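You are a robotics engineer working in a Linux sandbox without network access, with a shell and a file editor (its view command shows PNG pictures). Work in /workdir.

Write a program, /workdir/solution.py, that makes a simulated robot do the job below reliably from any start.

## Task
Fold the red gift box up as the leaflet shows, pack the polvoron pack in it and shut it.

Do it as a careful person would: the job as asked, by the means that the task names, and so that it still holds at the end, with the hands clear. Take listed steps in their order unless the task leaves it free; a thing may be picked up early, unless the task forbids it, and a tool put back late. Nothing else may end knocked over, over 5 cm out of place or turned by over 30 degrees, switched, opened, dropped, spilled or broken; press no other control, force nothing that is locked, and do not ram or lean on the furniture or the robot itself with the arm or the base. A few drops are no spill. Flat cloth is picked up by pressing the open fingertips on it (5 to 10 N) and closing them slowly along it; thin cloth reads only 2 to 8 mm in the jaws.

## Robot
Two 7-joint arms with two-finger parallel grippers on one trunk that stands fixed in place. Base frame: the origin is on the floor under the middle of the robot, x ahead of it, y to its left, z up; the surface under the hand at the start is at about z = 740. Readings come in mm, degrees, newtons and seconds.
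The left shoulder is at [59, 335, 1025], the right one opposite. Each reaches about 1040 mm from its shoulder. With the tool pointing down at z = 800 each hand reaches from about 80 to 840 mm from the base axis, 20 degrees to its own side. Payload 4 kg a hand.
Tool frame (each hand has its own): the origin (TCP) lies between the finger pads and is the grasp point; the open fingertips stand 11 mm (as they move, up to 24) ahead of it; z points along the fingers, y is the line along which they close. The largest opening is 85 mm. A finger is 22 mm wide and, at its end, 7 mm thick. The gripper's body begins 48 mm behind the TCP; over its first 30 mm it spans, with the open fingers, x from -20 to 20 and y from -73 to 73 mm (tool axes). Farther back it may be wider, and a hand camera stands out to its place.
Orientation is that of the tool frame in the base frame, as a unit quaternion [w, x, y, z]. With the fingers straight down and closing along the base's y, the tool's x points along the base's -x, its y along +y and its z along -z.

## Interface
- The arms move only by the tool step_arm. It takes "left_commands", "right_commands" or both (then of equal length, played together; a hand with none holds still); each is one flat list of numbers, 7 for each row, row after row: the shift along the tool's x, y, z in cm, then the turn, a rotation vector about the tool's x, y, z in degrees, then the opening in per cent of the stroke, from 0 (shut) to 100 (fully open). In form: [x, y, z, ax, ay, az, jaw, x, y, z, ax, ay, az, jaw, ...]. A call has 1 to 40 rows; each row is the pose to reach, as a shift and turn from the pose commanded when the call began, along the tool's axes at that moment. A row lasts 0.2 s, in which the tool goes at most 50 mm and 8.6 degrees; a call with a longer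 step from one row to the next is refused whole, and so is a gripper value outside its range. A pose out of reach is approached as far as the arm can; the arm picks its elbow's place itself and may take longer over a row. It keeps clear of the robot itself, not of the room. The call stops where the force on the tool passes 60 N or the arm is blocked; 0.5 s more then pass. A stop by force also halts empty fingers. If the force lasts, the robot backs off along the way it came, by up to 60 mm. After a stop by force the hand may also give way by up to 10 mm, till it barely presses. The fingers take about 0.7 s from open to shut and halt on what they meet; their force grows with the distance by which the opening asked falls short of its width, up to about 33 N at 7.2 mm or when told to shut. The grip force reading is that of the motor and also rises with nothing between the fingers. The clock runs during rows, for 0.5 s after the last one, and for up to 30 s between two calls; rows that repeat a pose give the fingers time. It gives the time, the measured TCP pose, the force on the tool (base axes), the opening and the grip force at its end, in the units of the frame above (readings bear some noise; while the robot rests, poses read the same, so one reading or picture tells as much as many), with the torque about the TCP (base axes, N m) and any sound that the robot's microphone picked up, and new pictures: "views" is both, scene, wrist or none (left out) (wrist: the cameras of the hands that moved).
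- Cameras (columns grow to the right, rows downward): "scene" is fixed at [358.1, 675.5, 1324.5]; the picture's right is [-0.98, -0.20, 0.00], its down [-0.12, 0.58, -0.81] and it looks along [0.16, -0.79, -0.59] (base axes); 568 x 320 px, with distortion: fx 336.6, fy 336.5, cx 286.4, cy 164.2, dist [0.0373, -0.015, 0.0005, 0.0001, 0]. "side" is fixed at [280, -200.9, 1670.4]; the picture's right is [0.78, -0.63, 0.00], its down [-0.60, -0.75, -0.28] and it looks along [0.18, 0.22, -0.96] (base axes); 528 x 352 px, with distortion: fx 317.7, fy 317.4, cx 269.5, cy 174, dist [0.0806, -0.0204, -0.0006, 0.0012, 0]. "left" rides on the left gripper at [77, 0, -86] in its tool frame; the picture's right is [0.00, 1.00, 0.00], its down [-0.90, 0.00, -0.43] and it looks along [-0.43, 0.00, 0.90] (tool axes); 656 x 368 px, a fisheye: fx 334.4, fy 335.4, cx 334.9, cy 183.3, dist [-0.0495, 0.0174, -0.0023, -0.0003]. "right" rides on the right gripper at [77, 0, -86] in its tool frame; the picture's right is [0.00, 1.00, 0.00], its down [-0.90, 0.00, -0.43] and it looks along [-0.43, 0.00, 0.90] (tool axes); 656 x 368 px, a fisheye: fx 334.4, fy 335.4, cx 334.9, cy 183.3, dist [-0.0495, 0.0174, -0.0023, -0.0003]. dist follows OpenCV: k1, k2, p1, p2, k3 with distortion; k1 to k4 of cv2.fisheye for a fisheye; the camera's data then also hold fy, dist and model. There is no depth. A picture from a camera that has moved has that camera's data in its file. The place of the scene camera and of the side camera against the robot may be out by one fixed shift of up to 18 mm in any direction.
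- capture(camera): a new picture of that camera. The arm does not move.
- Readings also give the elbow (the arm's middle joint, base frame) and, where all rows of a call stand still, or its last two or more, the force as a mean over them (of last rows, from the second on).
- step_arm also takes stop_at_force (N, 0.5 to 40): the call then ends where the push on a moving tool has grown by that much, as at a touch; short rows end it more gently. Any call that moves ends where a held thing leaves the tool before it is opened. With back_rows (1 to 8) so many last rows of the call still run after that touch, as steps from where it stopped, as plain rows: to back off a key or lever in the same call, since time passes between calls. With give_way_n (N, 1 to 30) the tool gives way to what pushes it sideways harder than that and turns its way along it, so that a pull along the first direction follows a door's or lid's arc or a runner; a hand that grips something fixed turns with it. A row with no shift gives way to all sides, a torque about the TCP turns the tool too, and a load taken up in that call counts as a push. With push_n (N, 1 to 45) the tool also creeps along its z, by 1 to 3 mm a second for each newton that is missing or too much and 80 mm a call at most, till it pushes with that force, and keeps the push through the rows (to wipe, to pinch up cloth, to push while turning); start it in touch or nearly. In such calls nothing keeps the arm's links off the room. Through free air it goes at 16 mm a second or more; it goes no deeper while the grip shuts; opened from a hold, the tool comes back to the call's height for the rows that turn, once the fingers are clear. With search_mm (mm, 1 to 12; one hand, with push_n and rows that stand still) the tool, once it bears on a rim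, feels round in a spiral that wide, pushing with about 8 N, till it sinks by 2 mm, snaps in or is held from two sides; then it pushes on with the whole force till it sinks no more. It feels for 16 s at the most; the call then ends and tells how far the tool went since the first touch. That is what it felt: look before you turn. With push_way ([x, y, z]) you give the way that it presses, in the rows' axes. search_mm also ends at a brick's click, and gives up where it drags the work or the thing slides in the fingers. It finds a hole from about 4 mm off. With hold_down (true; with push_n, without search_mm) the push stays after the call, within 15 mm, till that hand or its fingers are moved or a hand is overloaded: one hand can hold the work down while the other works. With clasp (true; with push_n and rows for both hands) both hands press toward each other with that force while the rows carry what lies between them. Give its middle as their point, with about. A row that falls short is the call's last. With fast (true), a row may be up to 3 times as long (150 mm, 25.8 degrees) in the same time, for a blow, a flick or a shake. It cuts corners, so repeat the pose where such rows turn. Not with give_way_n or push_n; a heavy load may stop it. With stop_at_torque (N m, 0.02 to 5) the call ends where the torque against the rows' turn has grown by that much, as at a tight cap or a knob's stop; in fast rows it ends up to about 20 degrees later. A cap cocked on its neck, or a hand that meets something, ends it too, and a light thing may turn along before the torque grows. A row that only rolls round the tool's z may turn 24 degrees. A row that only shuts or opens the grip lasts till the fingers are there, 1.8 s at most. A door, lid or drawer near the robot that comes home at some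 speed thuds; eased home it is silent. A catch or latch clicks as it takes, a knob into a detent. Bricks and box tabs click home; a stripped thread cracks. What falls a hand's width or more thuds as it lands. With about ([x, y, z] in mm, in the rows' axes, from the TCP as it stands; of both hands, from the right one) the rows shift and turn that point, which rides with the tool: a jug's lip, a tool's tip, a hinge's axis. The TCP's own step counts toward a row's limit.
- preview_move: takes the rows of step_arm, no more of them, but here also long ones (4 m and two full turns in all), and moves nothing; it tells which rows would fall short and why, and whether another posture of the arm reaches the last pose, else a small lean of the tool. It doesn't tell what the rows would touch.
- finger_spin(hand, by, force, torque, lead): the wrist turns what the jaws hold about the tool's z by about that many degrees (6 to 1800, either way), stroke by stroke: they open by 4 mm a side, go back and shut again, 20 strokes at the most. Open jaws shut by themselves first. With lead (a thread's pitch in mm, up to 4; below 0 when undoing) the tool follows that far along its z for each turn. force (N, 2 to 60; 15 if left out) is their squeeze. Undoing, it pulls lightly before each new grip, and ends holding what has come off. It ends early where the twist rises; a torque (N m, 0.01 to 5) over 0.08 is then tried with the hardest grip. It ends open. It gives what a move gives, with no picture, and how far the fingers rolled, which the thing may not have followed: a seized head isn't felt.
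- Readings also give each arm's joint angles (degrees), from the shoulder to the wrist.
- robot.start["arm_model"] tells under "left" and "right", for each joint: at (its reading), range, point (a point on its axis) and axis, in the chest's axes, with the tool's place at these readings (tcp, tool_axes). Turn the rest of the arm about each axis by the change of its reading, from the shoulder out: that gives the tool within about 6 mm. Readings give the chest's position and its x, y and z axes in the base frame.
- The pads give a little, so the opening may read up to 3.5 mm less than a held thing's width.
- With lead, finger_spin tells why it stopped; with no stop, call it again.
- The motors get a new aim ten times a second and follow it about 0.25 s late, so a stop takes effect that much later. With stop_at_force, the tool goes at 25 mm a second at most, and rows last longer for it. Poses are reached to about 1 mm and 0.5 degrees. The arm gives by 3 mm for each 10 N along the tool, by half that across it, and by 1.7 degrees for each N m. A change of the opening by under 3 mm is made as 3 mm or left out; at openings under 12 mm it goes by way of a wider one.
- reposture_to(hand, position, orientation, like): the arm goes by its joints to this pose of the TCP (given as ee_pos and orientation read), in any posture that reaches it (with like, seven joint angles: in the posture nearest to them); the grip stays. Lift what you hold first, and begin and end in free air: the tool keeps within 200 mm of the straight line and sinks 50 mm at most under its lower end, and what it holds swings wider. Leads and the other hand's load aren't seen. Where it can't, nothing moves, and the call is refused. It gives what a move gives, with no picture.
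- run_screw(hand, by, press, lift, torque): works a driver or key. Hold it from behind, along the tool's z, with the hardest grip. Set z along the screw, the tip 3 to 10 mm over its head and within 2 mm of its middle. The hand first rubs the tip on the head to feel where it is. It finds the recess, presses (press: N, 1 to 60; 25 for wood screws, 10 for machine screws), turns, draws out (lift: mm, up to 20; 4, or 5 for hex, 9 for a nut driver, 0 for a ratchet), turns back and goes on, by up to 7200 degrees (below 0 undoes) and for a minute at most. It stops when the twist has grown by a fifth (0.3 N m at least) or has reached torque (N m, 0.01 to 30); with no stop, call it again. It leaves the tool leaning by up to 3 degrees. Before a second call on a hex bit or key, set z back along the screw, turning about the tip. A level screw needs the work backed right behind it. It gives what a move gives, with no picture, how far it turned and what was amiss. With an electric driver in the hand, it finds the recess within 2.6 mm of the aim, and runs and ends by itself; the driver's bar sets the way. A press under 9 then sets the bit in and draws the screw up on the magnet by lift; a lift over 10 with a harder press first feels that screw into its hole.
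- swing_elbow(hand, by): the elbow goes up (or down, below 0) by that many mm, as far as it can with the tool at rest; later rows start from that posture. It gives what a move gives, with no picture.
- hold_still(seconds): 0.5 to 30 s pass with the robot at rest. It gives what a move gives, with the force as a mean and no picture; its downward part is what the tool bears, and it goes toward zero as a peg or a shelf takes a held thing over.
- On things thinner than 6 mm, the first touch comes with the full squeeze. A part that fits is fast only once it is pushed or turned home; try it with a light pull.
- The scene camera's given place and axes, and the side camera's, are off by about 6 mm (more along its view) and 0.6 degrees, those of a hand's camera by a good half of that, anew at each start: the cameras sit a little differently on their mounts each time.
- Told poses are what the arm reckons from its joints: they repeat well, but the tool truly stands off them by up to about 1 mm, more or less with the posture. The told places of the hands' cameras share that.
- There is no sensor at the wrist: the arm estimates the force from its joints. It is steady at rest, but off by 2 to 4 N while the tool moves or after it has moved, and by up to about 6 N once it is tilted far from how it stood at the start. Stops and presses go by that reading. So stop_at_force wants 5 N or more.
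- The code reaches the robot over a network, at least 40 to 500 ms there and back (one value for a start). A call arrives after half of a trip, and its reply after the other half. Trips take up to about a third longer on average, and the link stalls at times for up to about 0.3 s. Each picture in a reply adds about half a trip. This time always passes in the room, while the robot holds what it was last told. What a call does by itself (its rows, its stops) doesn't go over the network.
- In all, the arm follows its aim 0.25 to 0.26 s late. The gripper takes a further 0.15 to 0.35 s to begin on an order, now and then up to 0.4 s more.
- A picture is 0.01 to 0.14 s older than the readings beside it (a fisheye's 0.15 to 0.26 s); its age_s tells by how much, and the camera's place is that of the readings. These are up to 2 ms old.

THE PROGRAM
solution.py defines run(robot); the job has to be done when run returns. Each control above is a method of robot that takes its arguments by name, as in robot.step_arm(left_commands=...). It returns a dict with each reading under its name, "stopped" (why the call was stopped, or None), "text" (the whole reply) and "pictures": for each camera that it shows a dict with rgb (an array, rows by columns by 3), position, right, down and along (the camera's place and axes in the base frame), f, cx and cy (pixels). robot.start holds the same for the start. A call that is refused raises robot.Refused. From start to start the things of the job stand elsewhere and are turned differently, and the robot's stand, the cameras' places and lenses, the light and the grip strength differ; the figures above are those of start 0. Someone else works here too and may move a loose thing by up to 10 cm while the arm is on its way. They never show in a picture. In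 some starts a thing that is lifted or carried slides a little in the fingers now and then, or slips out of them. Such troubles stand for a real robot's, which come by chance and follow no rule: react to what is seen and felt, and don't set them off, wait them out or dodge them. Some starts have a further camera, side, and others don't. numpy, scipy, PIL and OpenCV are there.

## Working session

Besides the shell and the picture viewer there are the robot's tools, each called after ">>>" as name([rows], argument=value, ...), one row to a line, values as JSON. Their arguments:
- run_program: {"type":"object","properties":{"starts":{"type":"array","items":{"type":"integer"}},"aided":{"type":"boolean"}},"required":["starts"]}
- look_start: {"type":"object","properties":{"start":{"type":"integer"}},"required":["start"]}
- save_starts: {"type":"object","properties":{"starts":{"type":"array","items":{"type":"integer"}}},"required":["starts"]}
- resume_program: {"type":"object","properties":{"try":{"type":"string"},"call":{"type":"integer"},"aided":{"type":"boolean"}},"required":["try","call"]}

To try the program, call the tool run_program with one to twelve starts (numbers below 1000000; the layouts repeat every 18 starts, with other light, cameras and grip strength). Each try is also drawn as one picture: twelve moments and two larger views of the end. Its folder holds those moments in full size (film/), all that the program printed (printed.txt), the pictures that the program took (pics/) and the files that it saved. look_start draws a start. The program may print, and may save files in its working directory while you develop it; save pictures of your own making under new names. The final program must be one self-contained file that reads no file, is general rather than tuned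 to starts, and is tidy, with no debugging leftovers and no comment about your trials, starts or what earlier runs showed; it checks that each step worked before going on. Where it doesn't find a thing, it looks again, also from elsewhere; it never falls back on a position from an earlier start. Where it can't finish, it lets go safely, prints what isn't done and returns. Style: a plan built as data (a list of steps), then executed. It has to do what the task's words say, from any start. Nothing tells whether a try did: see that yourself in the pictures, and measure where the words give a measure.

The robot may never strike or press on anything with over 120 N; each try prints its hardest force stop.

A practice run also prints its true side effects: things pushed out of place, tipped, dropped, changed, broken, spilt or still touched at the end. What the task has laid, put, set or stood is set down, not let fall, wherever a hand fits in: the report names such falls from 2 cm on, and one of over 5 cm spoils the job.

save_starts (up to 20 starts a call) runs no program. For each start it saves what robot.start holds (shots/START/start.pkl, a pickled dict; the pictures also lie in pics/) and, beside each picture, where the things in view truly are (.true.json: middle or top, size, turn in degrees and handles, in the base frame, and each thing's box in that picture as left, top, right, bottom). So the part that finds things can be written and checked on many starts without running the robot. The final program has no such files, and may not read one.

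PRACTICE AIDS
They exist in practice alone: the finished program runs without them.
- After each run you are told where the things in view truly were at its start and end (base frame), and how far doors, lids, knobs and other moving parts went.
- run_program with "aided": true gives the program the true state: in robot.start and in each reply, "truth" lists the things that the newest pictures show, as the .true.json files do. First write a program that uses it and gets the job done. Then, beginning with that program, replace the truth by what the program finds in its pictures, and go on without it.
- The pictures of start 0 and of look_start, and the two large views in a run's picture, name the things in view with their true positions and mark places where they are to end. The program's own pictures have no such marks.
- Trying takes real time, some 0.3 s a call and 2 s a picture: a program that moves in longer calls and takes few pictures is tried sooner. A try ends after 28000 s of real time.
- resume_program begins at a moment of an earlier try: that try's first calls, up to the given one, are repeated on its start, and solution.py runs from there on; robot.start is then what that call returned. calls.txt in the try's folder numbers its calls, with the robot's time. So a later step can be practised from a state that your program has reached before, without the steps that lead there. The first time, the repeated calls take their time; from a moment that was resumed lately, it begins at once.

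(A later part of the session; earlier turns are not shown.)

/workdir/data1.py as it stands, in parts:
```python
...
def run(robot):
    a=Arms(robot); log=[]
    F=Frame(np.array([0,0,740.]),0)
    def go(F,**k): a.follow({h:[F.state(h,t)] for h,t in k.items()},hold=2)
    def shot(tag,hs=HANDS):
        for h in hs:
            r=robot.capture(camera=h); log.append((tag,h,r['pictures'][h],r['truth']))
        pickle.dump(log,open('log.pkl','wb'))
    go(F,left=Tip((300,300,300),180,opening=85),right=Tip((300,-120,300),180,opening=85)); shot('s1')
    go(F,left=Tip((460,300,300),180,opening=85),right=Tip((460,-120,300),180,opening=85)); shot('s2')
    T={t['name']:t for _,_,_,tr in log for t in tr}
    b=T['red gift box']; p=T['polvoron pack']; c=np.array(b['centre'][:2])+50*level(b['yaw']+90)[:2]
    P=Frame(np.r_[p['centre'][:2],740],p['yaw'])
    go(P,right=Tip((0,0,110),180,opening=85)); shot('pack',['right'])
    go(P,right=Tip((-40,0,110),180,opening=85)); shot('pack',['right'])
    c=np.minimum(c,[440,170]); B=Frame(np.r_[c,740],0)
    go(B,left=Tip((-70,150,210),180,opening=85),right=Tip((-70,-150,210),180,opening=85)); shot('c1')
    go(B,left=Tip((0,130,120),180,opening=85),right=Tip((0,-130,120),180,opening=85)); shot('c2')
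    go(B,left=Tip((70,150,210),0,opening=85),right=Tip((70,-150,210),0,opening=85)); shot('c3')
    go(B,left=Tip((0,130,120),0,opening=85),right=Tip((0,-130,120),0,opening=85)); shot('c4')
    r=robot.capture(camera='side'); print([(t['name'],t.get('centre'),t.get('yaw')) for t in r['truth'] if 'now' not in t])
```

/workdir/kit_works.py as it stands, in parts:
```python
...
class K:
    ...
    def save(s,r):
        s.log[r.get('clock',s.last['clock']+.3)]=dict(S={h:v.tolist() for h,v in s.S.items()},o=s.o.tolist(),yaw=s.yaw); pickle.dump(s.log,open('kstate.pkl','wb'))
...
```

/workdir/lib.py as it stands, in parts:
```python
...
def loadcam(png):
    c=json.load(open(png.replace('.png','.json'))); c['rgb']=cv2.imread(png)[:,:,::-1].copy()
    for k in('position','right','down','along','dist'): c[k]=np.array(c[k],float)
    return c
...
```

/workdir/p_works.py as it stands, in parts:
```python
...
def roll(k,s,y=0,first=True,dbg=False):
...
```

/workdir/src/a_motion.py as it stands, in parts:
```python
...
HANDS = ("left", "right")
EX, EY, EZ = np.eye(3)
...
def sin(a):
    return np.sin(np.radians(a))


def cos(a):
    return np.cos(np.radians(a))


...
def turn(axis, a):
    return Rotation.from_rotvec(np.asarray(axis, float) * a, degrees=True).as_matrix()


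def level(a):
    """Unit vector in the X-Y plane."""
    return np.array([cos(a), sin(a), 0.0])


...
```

View /workdir/v/a.png

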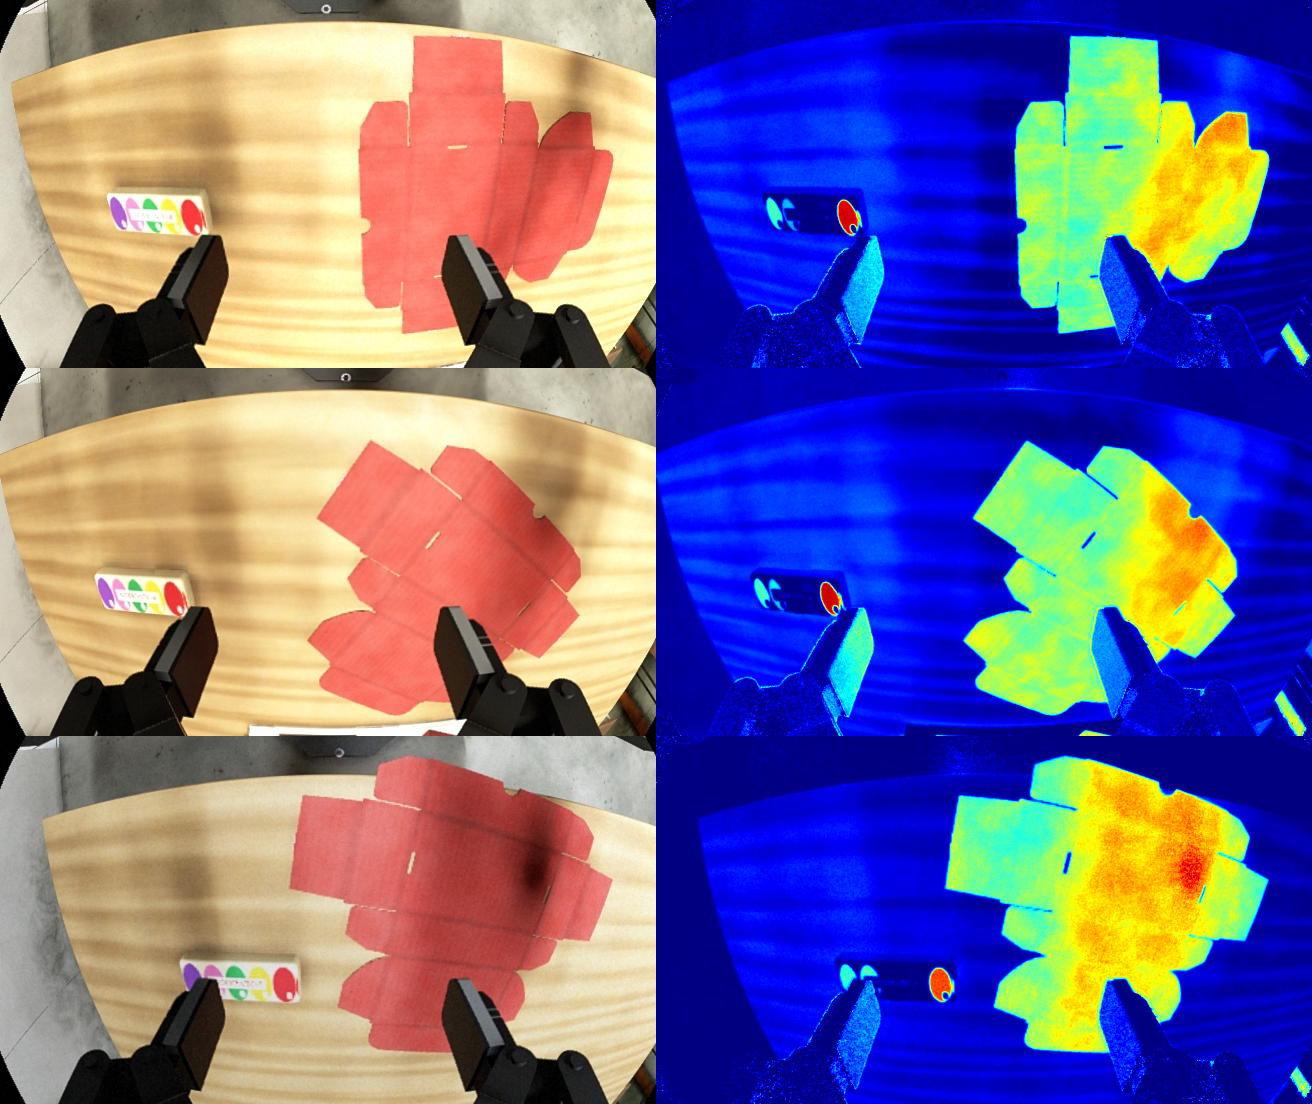

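```bash
cd /workdir; cat > src/b_model.py <<'E'
# ---------------------------------------------------------------- the card

CARD = 1.7


class Panel(NamedTuple):
    """A stiff piece of the blank as it lies flat, hinged to its parent."""
    parent: str
    pivot: tuple
    outward: float
    outline: list


def mirrored(half):
    return half + [(-x, y) for x, y in reversed(half)]


def blank():
    notch = [(10 * cos(a), -102 + 10 * sin(a)) for a in (0, 36, 72)]
    panels = {
        "floor": Panel("", (0, 0), 0, mirrored([(90.8, -51), (90.8, 51)])),
        "front": Panel("floor", (0, -51), -90, mirrored([(88.4, -51), (88.4, -102)] + notch)),
        "back": Panel("floor", (0, 51), 90, mirrored([(88.4, 51), (88.4, 103.2)])),
        "lid": Panel("back", (0, 103.2), 90, mirrored([(82.4, 103.2), (82.4, 202.8)])),
        "tuck": Panel("lid", (0, 202.8), 90, mirrored([(79, 202.8), (79, 236), (75.5, 244.5), (67, 248)])),
    }
    ear = [(88.4, 53.5), (135.5, 53.5), (135.5, 85), (112, 99), (88.4, 100)]
    wing = [(82.4, 104), (100, 108), (115, 130), (125, 150), (125, 184), (82.4, 198)]
    right_half = {
        "outer": ("floor", 90.8, [(90.8, -51), (142.8, -51), (142.8, 51), (90.8, 51)]),
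        "top": ("{} outer", 142.8, [(142.8, -47), (147.5, -47), (147.5, 47), (142.8, 47)]),
        "inner": ("{} top", 147.5, [(147.5, -47), (198, -45), (198, 45), (147.5, 47)]),
        "front ear": ("front", 88.4, [(x, -y) for x, y in ear]),
        "back ear": ("back", 88.4, ear),
        "wing": ("lid", 82.4, wing),
    }
    for side, s in SIDES.items():
        for name, (parent, hinge, outline) in right_half.items():
            panels[f"{side} {name}"] = Panel(parent.format(side), (s * hinge, 0), 90 - 90 * s,
                                             [(s * x, y) for x, y in outline])
    return panels


def rim(outline, spacing=5.0):
    """Points round an outline, and the outline's direction at each."""
    points, directions = [], []
    for a, b in zip(np.array(outline), np.roll(outline, -1, axis=0)):
        length = np.linalg.norm(b - a)
        count = max(1, round(length / spacing))
        for k in range(count):
            points.append([*(a + (b - a) * (k + 0.5) / count), CARD / 2])
            directions.append([*((b - a) / length), 0])
    return np.array(points), np.array(directions)


SIDES = {"left": -1, "right": 1}
PANELS = blank()
FOLDS = [name for name in PANELS if name != "floor"]
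RIMS = {name: rim(panel.outline) for name, panel in PANELS.items()}
RIM_PANEL = np.concatenate([[name] * len(RIMS[name][0]) for name in PANELS])


def placed(box):
    """Rotation and shift that take each flat panel to its place in the base frame."""
    places = {"floor": (turn(EZ, box["yaw"]), np.array([box["x"], box["y"], box["z"]]))}
    for name in FOLDS:
        panel = PANELS[name]
        rotation, shift = places[panel.parent]
        fold, pivot = turn(level(panel.outward - 90), box[name]), np.r_[panel.pivot, CARD / 2]
        places[name] = rotation @ fold, shift + rotation @ (pivot - fold @ pivot)
    return places


def rims(box):
    """Points, directions and face normals along the edges of all panels."""
    parts = [(RIMS[name][0] @ rotation.T + shift, RIMS[name][1] @ rotation.T,
              np.tile(rotation[:, 2], (len(RIMS[name][0]), 1)))
             for name, (rotation, shift) in placed(box).items()]
    return [np.concatenate(part) for part in zip(*parts)]


E
cat > src/c_sight.py <<'E'
# ---------------------------------------------------------------- seeing

MOUNT = {"dx": 3.0, "dy": 3.0, "dz": 5.0, "rx": 0.4, "ry": 0.4, "rz": 0.4}   # how far a camera may sit off


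class View:
    """One picture of a hand's camera."""

    def __init__(self, hand, picture):
        self.hand, self.picture = hand, picture
        self.rgb = picture["rgb"].astype(np.float32)
        r, g, b = cv2.GaussianBlur(self.rgb, (0, 0), 0.7).transpose(2, 0, 1)
        self.red = (r - g - 0.5 * (g - b)) / (r + g + 30)
        self.green = g
        dark = cv2.morphologyEx((r < 55).astype(np.uint8), cv2.MORPH_OPEN, np.ones((3, 3)))
        self.clear = 1 - cv2.dilate(dark, np.ones((13, 13))).astype(np.float32)

    def pixels(self, points, known):
        """Projects base-frame points, with the camera's seat corrected by what is known of it."""
        picture = self.picture
        seat = np.array([known[f"{self.hand} {name}"] for name in MOUNT])
        axes = np.array([picture["right"], picture["down"], picture["along"]])
        local = ((points - picture["position"]) @ axes.T - seat[:3]) @ turn(seat[3:], 1)
        radius = np.hypot(local[..., 0], local[..., 1]) + 1e-9
        angle = np.minimum(np.arctan2(radius, local[..., 2]), 1.5)
        scale = angle * np.polyval([*picture["dist"][::-1], 1], angle ** 2) / radius
        return (local[..., :2] * scale[..., None] * (picture["f"], picture["fy"])
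                + (picture["cx"], picture["cy"]))

    @staticmethod
    def sample(image, pixels):
        pixels = np.atleast_3d(pixels).astype(np.float32) if pixels.ndim == 3 else pixels[None].astype(np.float32)
        return cv2.remap(image, pixels[..., 0], pixels[..., 1], cv2.INTER_LINEAR)

    def cover(self, known):
        """The part of the picture that the card should cover."""
        mask = np.zeros(self.red.shape, np.uint8)
        for name, (rotation, shift) in placed(known).items():
            for face in (0, CARD):
                points = np.c_[FACES[name], np.full(len(FACES[name]), face)] @ rotation.T + shift
                cv2.fillPoly(mask, [np.round(self.pixels(points, known) * 8).astype(np.int32)], 1, shift=3)
        return mask.astype(np.float32)

    def edges(self, known, reach):
        """Matches the model's outline with the red card's; `reach` is in pixels."""
        points, directions, faces = rims(known)
        at = self.pixels(points, known)
        along = self.pixels(points + directions, known) - at
        length = np.linalg.norm(along, axis=1)
        normal = along[:, ::-1] * (1, -1) / (length[:, None] + 1e-9)
        cover = self.cover(known)
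        side = np.arange(3, 6)[:, None, None] * normal
        ahead, behind = self.sample(cover, at + side).max(0), self.sample(cover, at - side).max(0)
        normal = normal * np.where(ahead < behind, 1, -1)[:, None]
        height, width = cover.shape
        use = ((np.minimum(ahead, behind) < 0.1) & (length > 0.25) & (self.sample(self.clear, at)[0] > 0.9)
               & (at > 6).all(1) & (at < (width - 7, height - 7)).all(1))
        face = np.sign(((self.pixels(points + faces, known) - at) * normal).sum(1)) * CARD / 2
        index = np.flatnonzero(use)
        at, normal, face = self.pixels(points + faces * face[:, None], known)[use], normal[use], face[use]
        if not len(index):
            return Edges(self, index, face, normal, at, use[use])
        steps = np.arange(-reach - 3, reach + 3.01, 0.5)
        line = at + steps[:, None, None] * normal
        red, green, clear = (self.sample(image, line) for image in (self.red, self.green, self.clear))
        rise = np.log(green[8:-4] + 15) - np.log(green[4:-8] + 15)
        fall = red[4:-8] - red[8:-4]
        plausible = (red[:-12] > 0.17) & (red[12:] < 0.13) & (clear[12:] > 0.5)
        score = fall * plausible * np.exp(-0.5 * (steps[6:-6, None] / reach) ** 2)
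        best = score.argmax(0)
        near = np.abs(np.arange(len(fall))[:, None] - best) <= 3
        weight = np.maximum(fall - 0.3 * fall[best, np.arange(len(best))], 0) * near + 1e-9
        offset = (weight * steps[6:-6, None]).sum(0) / weight.sum(0)
        return Edges(self, index, face, normal, at + offset[:, None] * normal, score.max(0) > 0.03)


class Edges(NamedTuple):
    """Rim points that should show against the table in a view, and where they were found."""
    view: View
    index: np.ndarray
    face: np.ndarray
    normal: np.ndarray
    target: np.ndarray
    found: np.ndarray

    def misses(self, known, rim_points):
        points, _, faces = (part[self.index] for part in rim_points)
        at = self.view.pixels(points + faces * self.face[:, None], known)
        return ((at - self.target) * self.normal).sum(1)


class Fit(NamedTuple):
    """The values that explain the pictures best, how sure each is, and how well they do."""
    values: dict
    doubt: dict
    hits: int
    share: float


def fit(views, guess, spread, reaches=(14, 10, 7, 5, 3, 3)):
    """Moves the values named in `spread` (their expected errors) till model and pictures agree."""
    names, prior = list(spread), 1 / np.array(list(spread.values())) ** 2
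    known = dict(guess)

    def misses(values):
        rim_points = rims(values)
        return np.concatenate([e.misses(values, rim_points) for e in edges])

    for reach in reaches:
        edges = [view.edges(known, reach) for view in views]
        found = np.concatenate([e.found for e in edges])
        miss = misses(known)
        slopes = np.array([(misses({**known, name: known[name] + 0.05}) - miss) / 0.05 for name in names]).T
        away = np.array([known[name] - guess[name] for name in names])
        change = np.zeros(len(names))
        for _ in range(5):
            weight = 0.5 * found / (1 + ((miss + slopes @ change) / (0.3 * reach)) ** 2) ** 2
            system = slopes.T @ (slopes * weight[:, None]) + np.diag(prior)
            change = -np.linalg.solve(system, slopes.T @ (weight * miss) + prior * away)
        known.update({name: known[name] + step for name, step in zip(names, change)})
    hits = int((found & (np.abs(miss + slopes @ change) < 1.5)).sum())
    doubt = dict(zip(names, np.sqrt(np.diag(np.linalg.inv(system)))))
    return Fit(known, doubt, hits, hits / max(len(miss), 1))


def map_of(views, known, height, centre, half, cell):
    """The views laid on a level plane and merged: colours, and base-frame points, by cell."""
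    x, y = (np.arange(c - h, c + h, cell) for c, h in zip(centre, half))
    points = np.stack([*np.meshgrid(x, y, indexing="ij"), np.full((len(x), len(y)), height)], axis=-1)
    total, weights = np.zeros(points.shape), np.full(points.shape[:2], 1e-9)
    for view in views:
        pixels = view.pixels(points, known)
        weight = view.sample(view.clear, pixels) * (300 / np.linalg.norm(points - view.picture["position"], axis=-1)) ** 8
        total += view.sample(view.rgb, pixels) * weight[..., None]
        weights += weight
    return (total / weights[..., None]).astype(np.float32), points


E
python3 - <<'P'
s=open('/workdir/src/b_model.py').read()
s=s.replace('''RIM_PANEL = np.concatenate([[name] * len(RIMS[name][0]) for name in PANELS])
''','''FACES = {name: np.concatenate([np.linspace(a, b, 5, endpoint=False)
                               for a, b in zip(panel.outline, np.roll(panel.outline, -1, axis=0))])
         for name, panel in PANELS.items()}
''')
open('/workdir/src/b_model.py','w').write(s)
P
cat > vt.py <<'E'
import pickle,sys,time
for f in ('a_motion','b_model','c_sight'): exec(open(f'/workdir/src/{f}.py').read())
np.set_printoptions(suppress=True,precision=2,linewidth=200)
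def known0(**k):
    d={n:0. for n in FOLDS}; d.update(x=0.,y=0.,z=740.,yaw=0.); d.update({f'{h} {n}':0. for h in HANDS for n in MOUNT}); d.update(k); return d
def truthpose(T):
    # least squares over all reported pivots for a flat blank
    P=[];Qq=[]
    for t in T:
        n=t['name']
        if n=='red gift box': b=t
    return b['centre'][0],b['centre'][1],b['yaw']
def overlay(view,known,reach=3,sc=1.5):
    im=cv2.resize(np.ascontiguousarray(view.picture['rgb'][:,:,::-1]),None,fx=sc,fy=sc,interpolation=cv2.INTER_CUBIC)
    e=view.edges(known,reach); R=rims(known); m=e.misses(known,R)
    for p in view.pixels(R[0],known): cv2.circle(im,tuple(np.round((p+.5)*sc-.5).astype(int)),0,(255,255,255),-1)
    at=e.target+e.normal*m[:,None]
    for p,f,mm in zip(at,e.found,m): cv2.circle(im,tuple(np.round((p+.5)*sc-.5).astype(int)),1,(0,160,0) if f and abs(mm)<1.5 else (255,0,0),-1)
    return im
def tile(ims,c,fn='/workdir/v/a.png'):
    ims=list(ims)
    while len(ims)%c: ims.append(ims[0]*0)
    cv2.imwrite(fn,np.vstack([np.hstack(ims[i:i+c]) for i in range(0,len(ims),c)]))
E
cat > t1.py <<'E'
from vt import *
maps=[]
for s in (1,0,5):
    L=pickle.load(open(f'runs/034_start{s}/log.pkl','rb'))
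    x,y,yaw=truthpose([t for l in L for t in l[3]])
    V=[View(h,p) for tag,h,p,t in L]
    t0=time.time()
    sp=dict(x=20,y=20,yaw=5,**{f'{h} {n}':v for h in HANDS for n,v in MOUNT.items()})
    F=fit(V,known0(x=x+3,y=y-3,yaw=yaw+1),sp)
    print(s,(x,y,yaw),F.hits,round(F.share,2),round(time.time()-t0,1)); print(np.array([F.values[n] for n in sp])); print(np.array([F.doubt[n] for n in sp]))
    K=F.values
    j,i=np.meshgrid(np.arange(0,210,.25),np.arange(255,-110,-.25))
    for sg in (1,-1):
        P=np.stack([sg*j,i,0*j+CARD],-1)@turn(EZ,K['yaw']).T+(K['x'],K['y'],740)
        tot=0;w=1e-9
        for v in V:
            px=v.pixels(P,K); ww=v.sample(v.clear,px)*(300/np.linalg.norm(P-v.picture['position'],axis=-1))**8; tot=tot+v.sample(v.red,px)*ww; w=w+ww
        maps.append(tot/w)
m=np.mean(maps,0); im=cv2.cvtColor(np.clip((m+.1)*450,0,255).astype('uint8'),cv2.COLOR_GRAY2BGR)
for n,p in PANELS.items(): cv2.polylines(im,[np.round([[x*4,(255-y)*4] for x,y in p.outline]).astype(np.int32)],True,(0,0,255),1)
for x in range(0,210,10): cv2.putText(im,str(x),(x*4-10,12),0,.35,(0,255,255)); cv2.line(im,(x*4,14),(x*4,22),(0,255,255))
for y in range(-100,250,10): cv2.putText(im,str(y),(805,(255-y)*4+4),0,.35,(0,255,255))
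cv2.imwrite('v/a.png',im); np.save('v/m.npy',m)
E
python3 t1.py
```

```text
1 (486.0, 151.0, 4.0) 2335 0.91 1.3
[486.04 150.61   3.79   0.31   0.39   2.86  -0.49   0.36   0.03   0.22  -0.17  -1.97  -0.26  -0.01  -0.11]
[0.13 0.08 0.04 0.35 0.34 0.16 0.05 0.05 0.05 0.2  0.39 0.19 0.06 0.03 0.03]
0 (474.0, 133.0, -123.0) 2519 0.94 0.9
[ 473.51  132.18 -123.42    2.65   -1.21    3.11   -0.32   -0.28   -0.21    2.72   -0.44    0.7    -0.13    0.28    0.41]
[0.09 0.09 0.04 0.3  0.29 0.18 0.05 0.04 0.03 0.28 0.34 0.2  0.06 0.04 0.03]
5 (377.0, 139.0, -100.0) 2512 0.9 1.1
[377.46 139.76 -99.78   0.24   1.06  -3.92  -0.16   0.17  -0.2    1.14  -1.33   0.18   0.06  -0.02   0.27]
[0.09 0.08 0.03 0.27 0.33 0.16 0.05 0.04 0.03 0.22 0.27 0.16 0.05 0.03 0.03]
```

View /workdir/v/a.png

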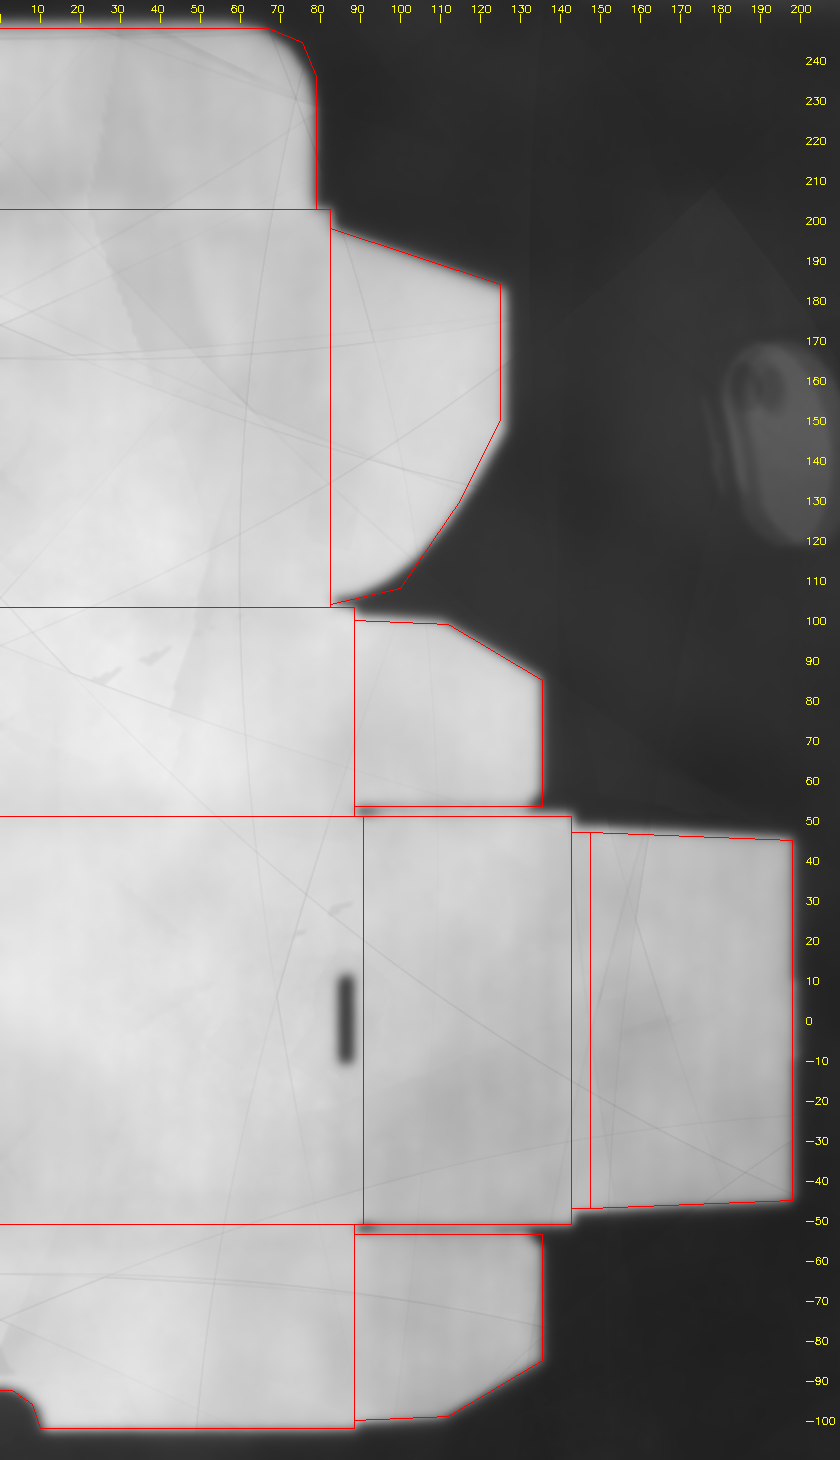

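```bash
cd /workdir; python3 - <<'P'
import numpy as np,cv2
m=np.load('v/m.npy')
hi=cv2.dilate(m,np.ones((33,33))); lo=cv2.erode(m,np.ones((33,33)))
b=((m>(hi+lo)/2)&(hi-lo>.15))|((hi-lo<=.15)&(m>.17))
c=max(cv2.findContours(b.astype('uint8'),cv2.RETR_EXTERNAL,cv2.CHAIN_APPROX_NONE)[0],key=len)
a=cv2.approxPolyDP(c,1.6,True)[:,0]
print([(float(x/4),float(255-y/4)) for x,y in a][::-1])
import pickle
L=pickle.load(open('runs/034_start1/log.pkl','rb'))
P
cat > t2.py <<'E'
from vt import *
ims=[]
for s in (1,0,5,6,14):
    L=pickle.load(open(f'runs/034_start{s}/log.pkl','rb'))
    T={t['name']:t for l in L for t in l[3]}; p=T['polvoron pack']
    for l in (L[4],L[1]):
        v=View(l[1],l[2]); K=known0()
        im,P=map_of([v],K,766.,p['centre'][:2],(40,80),.4); ims.append(im[:,:,::-1].astype('uint8'))
        if l is L[4]: print(p['yaw'],[im[int(100+a/.4),int(200+b/.4)].round() for a,b in ((0,-52),(19,-26),(19,0),(19,26),(0,52),(0,66),(35,0))])
tile(ims,4)
E
python3 t2.py
```

```text
[(57.75, 249.25), (64.25, 248.0), (70.75, 244.0), (73.0, 241.75), (76.75, 235.5), (78.5, 228.0), (78.5, 204.75), (79.75, 203.25), (82.75, 201.5), (84.0, 198.0), (85.5, 197.0), (124.0, 183.5), (126.0, 182.0), (126.5, 179.75), (126.25, 148.75), (124.75, 144.75), (117.75, 132.75), (112.5, 125.25), (103.75, 115.5), (95.25, 109.25), (89.0, 106.5), (85.0, 106.0), (83.75, 105.0), (84.0, 104.25), (87.5, 103.25), (91.5, 101.0), (110.5, 99.75), (126.5, 90.75), (134.5, 85.5), (135.25, 81.75), (135.0, 58.25), (132.0, 53.75), (132.5, 52.5), (133.75, 52.0), (140.75, 52.0), (142.25, 51.5), (144.0, 49.25), (145.5, 48.5), (194.75, 46.0), (197.0, 45.25), (198.0, 44.0), (198.0, 10.75), (198.75, 8.5), (198.75, -8.25), (198.0, -11.0), (198.0, -43.0), (197.5, -44.25), (195.75, -45.25), (191.25, -45.75), (144.75,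 -48.25), (141.75, -51.25), (132.25, -51.5), (131.25, -52.25), (134.75, -56.5), (135.25, -58.0), (134.75, -84.75), (130.75, -87.75), (110.25, -99.25), (92.0, -100.5), (87.5, -102.25), (13.0, -102.5), (10.75, -101.25), (9.5, -97.25), (5.75, -93.25), (0.0, -91.75), (0.0, 249.25)]
-91.0 [array([110.,  60., 133.], dtype=float32), array([255., 181., 235.], dtype=float32), array([ 84., 218., 109.], dtype=float32), array([254., 254., 116.], dtype=float32), array([254.,  81.,  82.], dtype=float32), array([234.,  91.,  84.], dtype=float32), array([215., 178., 116.], dtype=float32)]
-91.0 [array([ 92.,  49., 105.], dtype=float32), array([252., 241., 202.], dtype=float32), array([244., 246., 194.], dtype=float32), array([255., 255., 201.], dtype=float32), array([255.,  86.,  84.], dtype=float32), array([228.,  88.,  78.], dtype=float32), array([203., 158.,  99.], dtype=float32)]
-90.0 [array([ 96.,  57., 137.], dtype=float32), array([214., 153., 205.], dtype=float32), array([ 71., 186., 108.], dtype=float32), array([221., 221., 115.], dtype=float32), array([219.,  73.,  84.], dtype=float32), array([234., 216., 204.], dtype=float32), array([164., 137.,  94.], dtype=float32)]
-90.0 [array([ 90.,  49., 117.], dtype=float32), array([229., 125., 178.], dtype=float32), array([0., 0., 0.], dtype=float32), array([246., 218.,  54.], dtype=float32), array([217.,  47.,  51.], dtype=float32), array([195.,  58.,  48.], dtype=float32), array([142., 108.,  71.], dtype=float32)]
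-90.0 [array([ 83.,  48., 100.], dtype=float32), array([226., 140., 184.], dtype=float32), array([0., 0., 0.], dtype=float32), array([237., 224.,  56.], dtype=float32), array([218.,  49.,  51.], dtype=float32), array([206.,  63.,  54.], dtype=float32), array([158., 125.,  79.], dtype=float32)]
```

View /workdir/v/a.png

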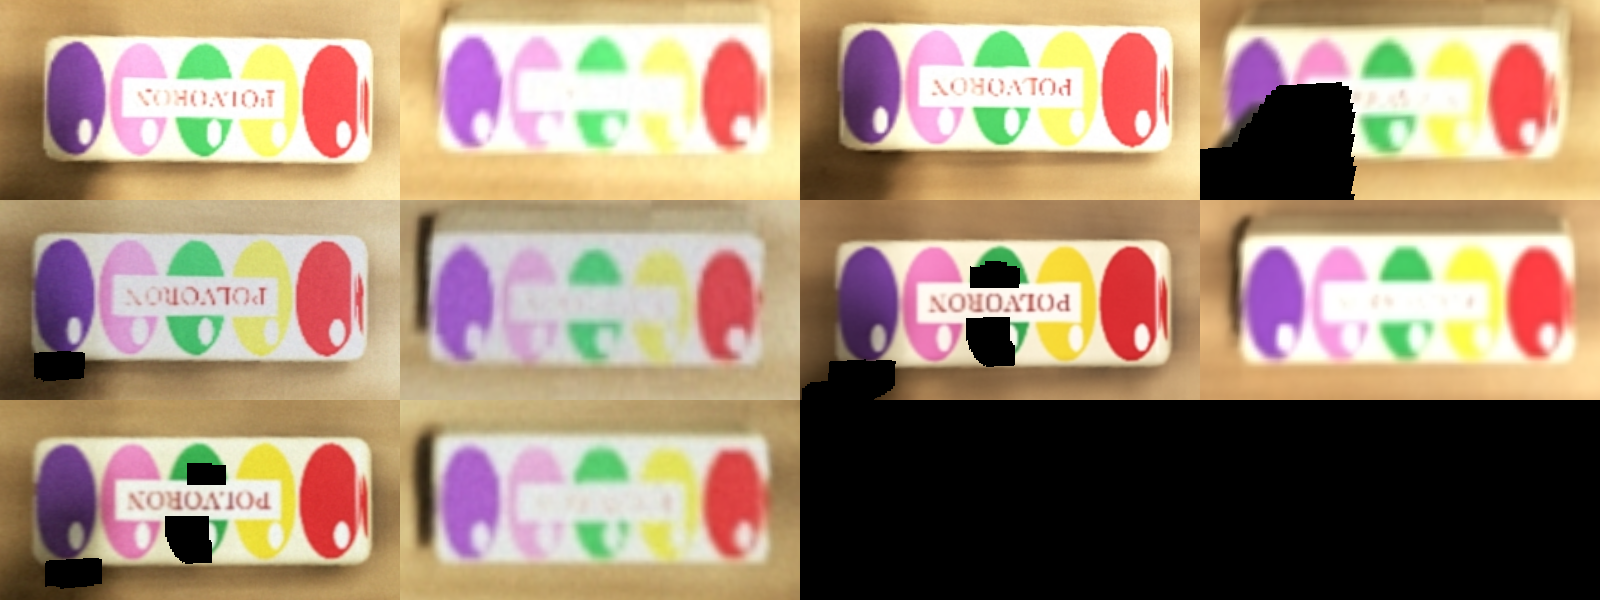

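```bash
cd /workdir; diff p.py p_works.py; grep -h "170" runs/033_start4/solution.py runs/028_start4/solution.py runs/029_start4/solution.py | grep "O("; grep -h "T:" runs/02[6-9]*/printed.txt | head -40 | cut -c1-170
```

```text
    G(k,h,[O(92.5,17,0,20),O(92.5,19,0,12)],v=6,hold=2,tag='170');lk()
    G(k,h,[O(92.5,17,0,20),O(92.5,19,0,12)],v=6,hold=2,tag='170');lk()
   T: B=88 F=88 LBe=-41 LFe=-33 RBe=89 RFe=89 Ri=89 Ro=89 Rt=91 box [393.0, 154.0, 741.0] yaw -91.0 tilt 0 lid=-30
   T: B=88 F=88 LBe=-41 LFe=-33 Li=17 Ri=89 Ro=90 Rt=91 box [396.0, 148.0, 741.0] yaw -90.0 tilt 0 lid=-30 tk=8
   T: B=88 F=88 LBe=-41 LFe=148 Li=17 RBe=90 RFe=90 Ri=83 Ro=90 Rt=97 box [396.0, 148.0, 741.0] yaw -90.0 tilt 0 lid=-30
   T: B=88 F=88 LBe=148 LFe=78 Li=17 RBe=90 RFe=90 Ri=83 Ro=90 Rt=97 box [396.0, 148.0, 741.0] yaw -90.0 tilt 0
   T: B=88 F=88 LBe=90 LFe=90 Li=122 Lo=90 Lt=58 RBe=89 RFe=89 Ri=82 Ro=90 Rt=98 box [396.0, 147.0, 741.0] yaw -90.0 tilt 0
   T: B=88 F=88 LBe=86 LFe=86 Li=72 Lo=51 Lt=29 RBe=89 RFe=89 Ri=82 Ro=90 Rt=98 box [396.0, 147.0, 741.0] yaw -90.0 tilt 0
   T: B=88 F=88 LBe=86 LFe=86 Li=72 Lo=51 Lt=29 RBe=89 RFe=89 Ri=82 Ro=90 Rt=98 box [396.0, 147.0, 741.0] yaw -90.0 tilt 0
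   T: LBe=86 LFe=85 Li=72 Lo=50 Lt=29 RBe=89 RFe=89 Ri=83 Ro=90 Rt=97 box [394.0, 141.0, 741.0] yaw -91.0 tilt 0 lid=-30
   T: LBe=86 LFe=85 Li=72 Lo=50 Lt=29 RBe=89 RFe=89 Ri=83 Ro=90 Rt=97 box [394.0, 141.0, 741.0] yaw -91.0 tilt 0 lid=-30
   T: LBe=85 LFe=85 Li=72 Lo=50 Lt=29 RBe=89 RFe=89 Ri=83 Ro=90 Rt=96 box [398.0, 140.0, 741.0] yaw -92.0 tilt 0 lid=-30
   T: B=88 F=88 LBe=86 Li=72 RBe=89 RFe=89 Ri=83 Ro=90 Rt=96 Rw=172 box [399.0, 141.0, 741.0] yaw -92.0 tilt 0 lid=-31 tk=2
   T: LBe=86 Li=72 Lo=50 Lt=29 RBe=89 RFe=89 Ri=83 Ro=90 Rt=96 Rw=91 box [399.0, 140.0, 741.0] yaw -92.0 tilt 0 lid=-31 tk=8
   T: B=88 F=88 LBe=89 LFe=89 Li=100 Lo=88 Lt=25 RBe=89 RFe=89 Ri=82 Ro=90 Rt=98 box [396.0, 148.0, 741.0] yaw -90.0 tilt 0
   T: B=88 F=88 LBe=89 LFe=89 Li=100 Lo=88 Lt=25 RBe=89 RFe=89 Ri=82 Ro=90 Rt=98 box [396.0, 148.0, 741.0] yaw -90.0 tilt 0
   T: B=88 F=88 LBe=89 LFe=89 Li=130 Lo=89 Lt=21 RBe=89 RFe=89 Ri=82 Ro=90 Rt=98 box [396.0, 148.0, 741.0] yaw -90.0 tilt 0
   T: B=88 F=88 LBe=90 LFe=90 Li=136 Lo=91 Lt=28 RBe=89 RFe=89 Ri=82 Ro=90 Rt=98 box [396.0, 148.0, 741.0] yaw -90.0 tilt 0
   T: B=88 F=88 LBe=90 LFe=90 Li=132 Lo=91 Lt=40 RBe=89 RFe=89 Ri=82 Ro=90 Rt=98 box [396.0, 148.0, 741.0] yaw -90.0 tilt 0
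   T: B=88 F=88 LBe=90 LFe=90 Li=129 Lo=91 Lt=48 RBe=89 RFe=89 Ri=82 Ro=90 Rt=98 box [396.0, 148.0, 741.0] yaw -90.0 tilt 0 lid=-30
   T: B=88 F=88 LBe=90 LFe=90 Li=127 Lo=91 Lt=52 RBe=89 RFe=89 Ri=82 Ro=90 Rt=98 box [396.0, 148.0, 741.0] yaw -90.0 tilt 0 lid=-30
   T: B=88 F=88 LBe=90 LFe=90 Li=126 Lo=91 Lt=53 RBe=89 RFe=89 Ri=82 Ro=90 Rt=98 box [396.0, 148.0, 741.0] yaw -90.0 tilt 0 lid=-30
   T: B=88 F=88 LBe=90 LFe=90 Li=118 Lo=90 Lt=61 RBe=89 RFe=89 Ri=83 Ro=90 Rt=97 box [396.0, 148.0, 741.0] yaw -90.0 tilt 0 lid=-30
   T: B=87 F=87 LBe=83 LFe=84 Li=31 Lo=42 Lt=8 RBe=90 RFe=90 Ri=83 Ro=90 Rt=97 box396,148,-90
   T: B=88 F=88 LBe=77 Li=18 Lo=18 Lt=1 RBe=89 RFe=89 Ri=82 Ro=90 Rt=98 box396,148,-90 lid=-30
   T: B=88 F=88 LBe=90 LFe=90 Li=24 Lo=90 Lt=5 RBe=89 RFe=89 Ri=82 Ro=90 Rt=98 box396,148,-90
   T: B=88 F=88 LBe=89 LFe=89 Li=22 Lo=87 Lt=86 RBe=89 RFe=89 Ri=82 Ro=90 Rt=98 box396,148,-90
   T: B=88 F=88 LBe=85 LFe=85 Li=19 Lo=46 Lt=43 RBe=89 RFe=89 Ri=82 Ro=90 Rt=98 box396,147,-90
   T: B=88 F=88 LBe=89 LFe=89 Li=22 Lo=86 Lt=53 RBe=89 RFe=89 Ri=82 Ro=90 Rt=98 box396,147,-90
   T: B=88 F=88 LBe=89 LFe=89 Li=34 Lo=88 Lt=88 RBe=89 RFe=89 Ri=82 Ro=90 Rt=98 box396,147,-90
   T: B=88 F=88 LBe=89 LFe=89 Li=50 Lo=89 Lt=101 RBe=89 RFe=89 Ri=82 Ro=90 Rt=98 box396,147,-90
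   T: B=88 F=88 LBe=90 LFe=90 Li=65 Lo=90 Lt=98 RBe=89 RFe=89 Ri=82 Ro=90 Rt=98 box396,147,-90
   T: B=88 F=88 LBe=89 LFe=89 Li=94 Lo=89 Lt=79 RBe=89 RFe=89 Ri=82 Ro=90 Rt=98 box396,147,-90
   T: B=88 F=88 LBe=90 LFe=90 Li=107 Lo=90 Lt=74 RBe=89 RFe=89 Ri=82 Ro=90 Rt=98 box396,147,-90
   T: B=88 F=88 LBe=90 LFe=90 Li=86 Lo=90 Lt=94 RBe=89 RFe=89 Ri=82 Ro=90 Rt=98 box396,147,-90
   T: B=89 F=89 LBe=89 LFe=89 Li=87 Lo=90 Lt=92 RBe=89 RFe=89 Ri=82 Ro=90 Rt=98 box396,147,-90
   T: B=89 F=89 LBe=89 LFe=89 Li=87 Lo=90 Lt=92 RBe=89 RFe=89 Ri=82 Ro=90 Rt=98 box396,147,-90
   T: LBe=89 LFe=89 Li=87 Lo=90 Lt=92 RBe=89 RFe=89 Ri=83 Ro=90 Rt=97 box396,141,-92 lid=-30
   T: LBe=89 LFe=89 Li=87 Lo=90 Lt=92 RBe=89 RFe=89 Ri=83 Ro=90 Rt=97 box396,141,-92 lid=-30
   T: LBe=89 LFe=89 Li=87 Lo=90 Lt=92 RBe=89 RFe=89 Ri=83 Ro=90 Rt=96 box401,142,-93 lid=-30
   T: B=91 F=89 LBe=89 Lt=92 RBe=89 RFe=89 Ri=83 Ro=90 Rt=96 box400,61,-91 lid=-8 tk=3
   T: B=90 F=89 LBe=89 Lt=92 RBe=89 RFe=89 Ri=83 Ro=90 Rt=96 Rw=172 box402,60,-90 lid=-8 tk=2
```

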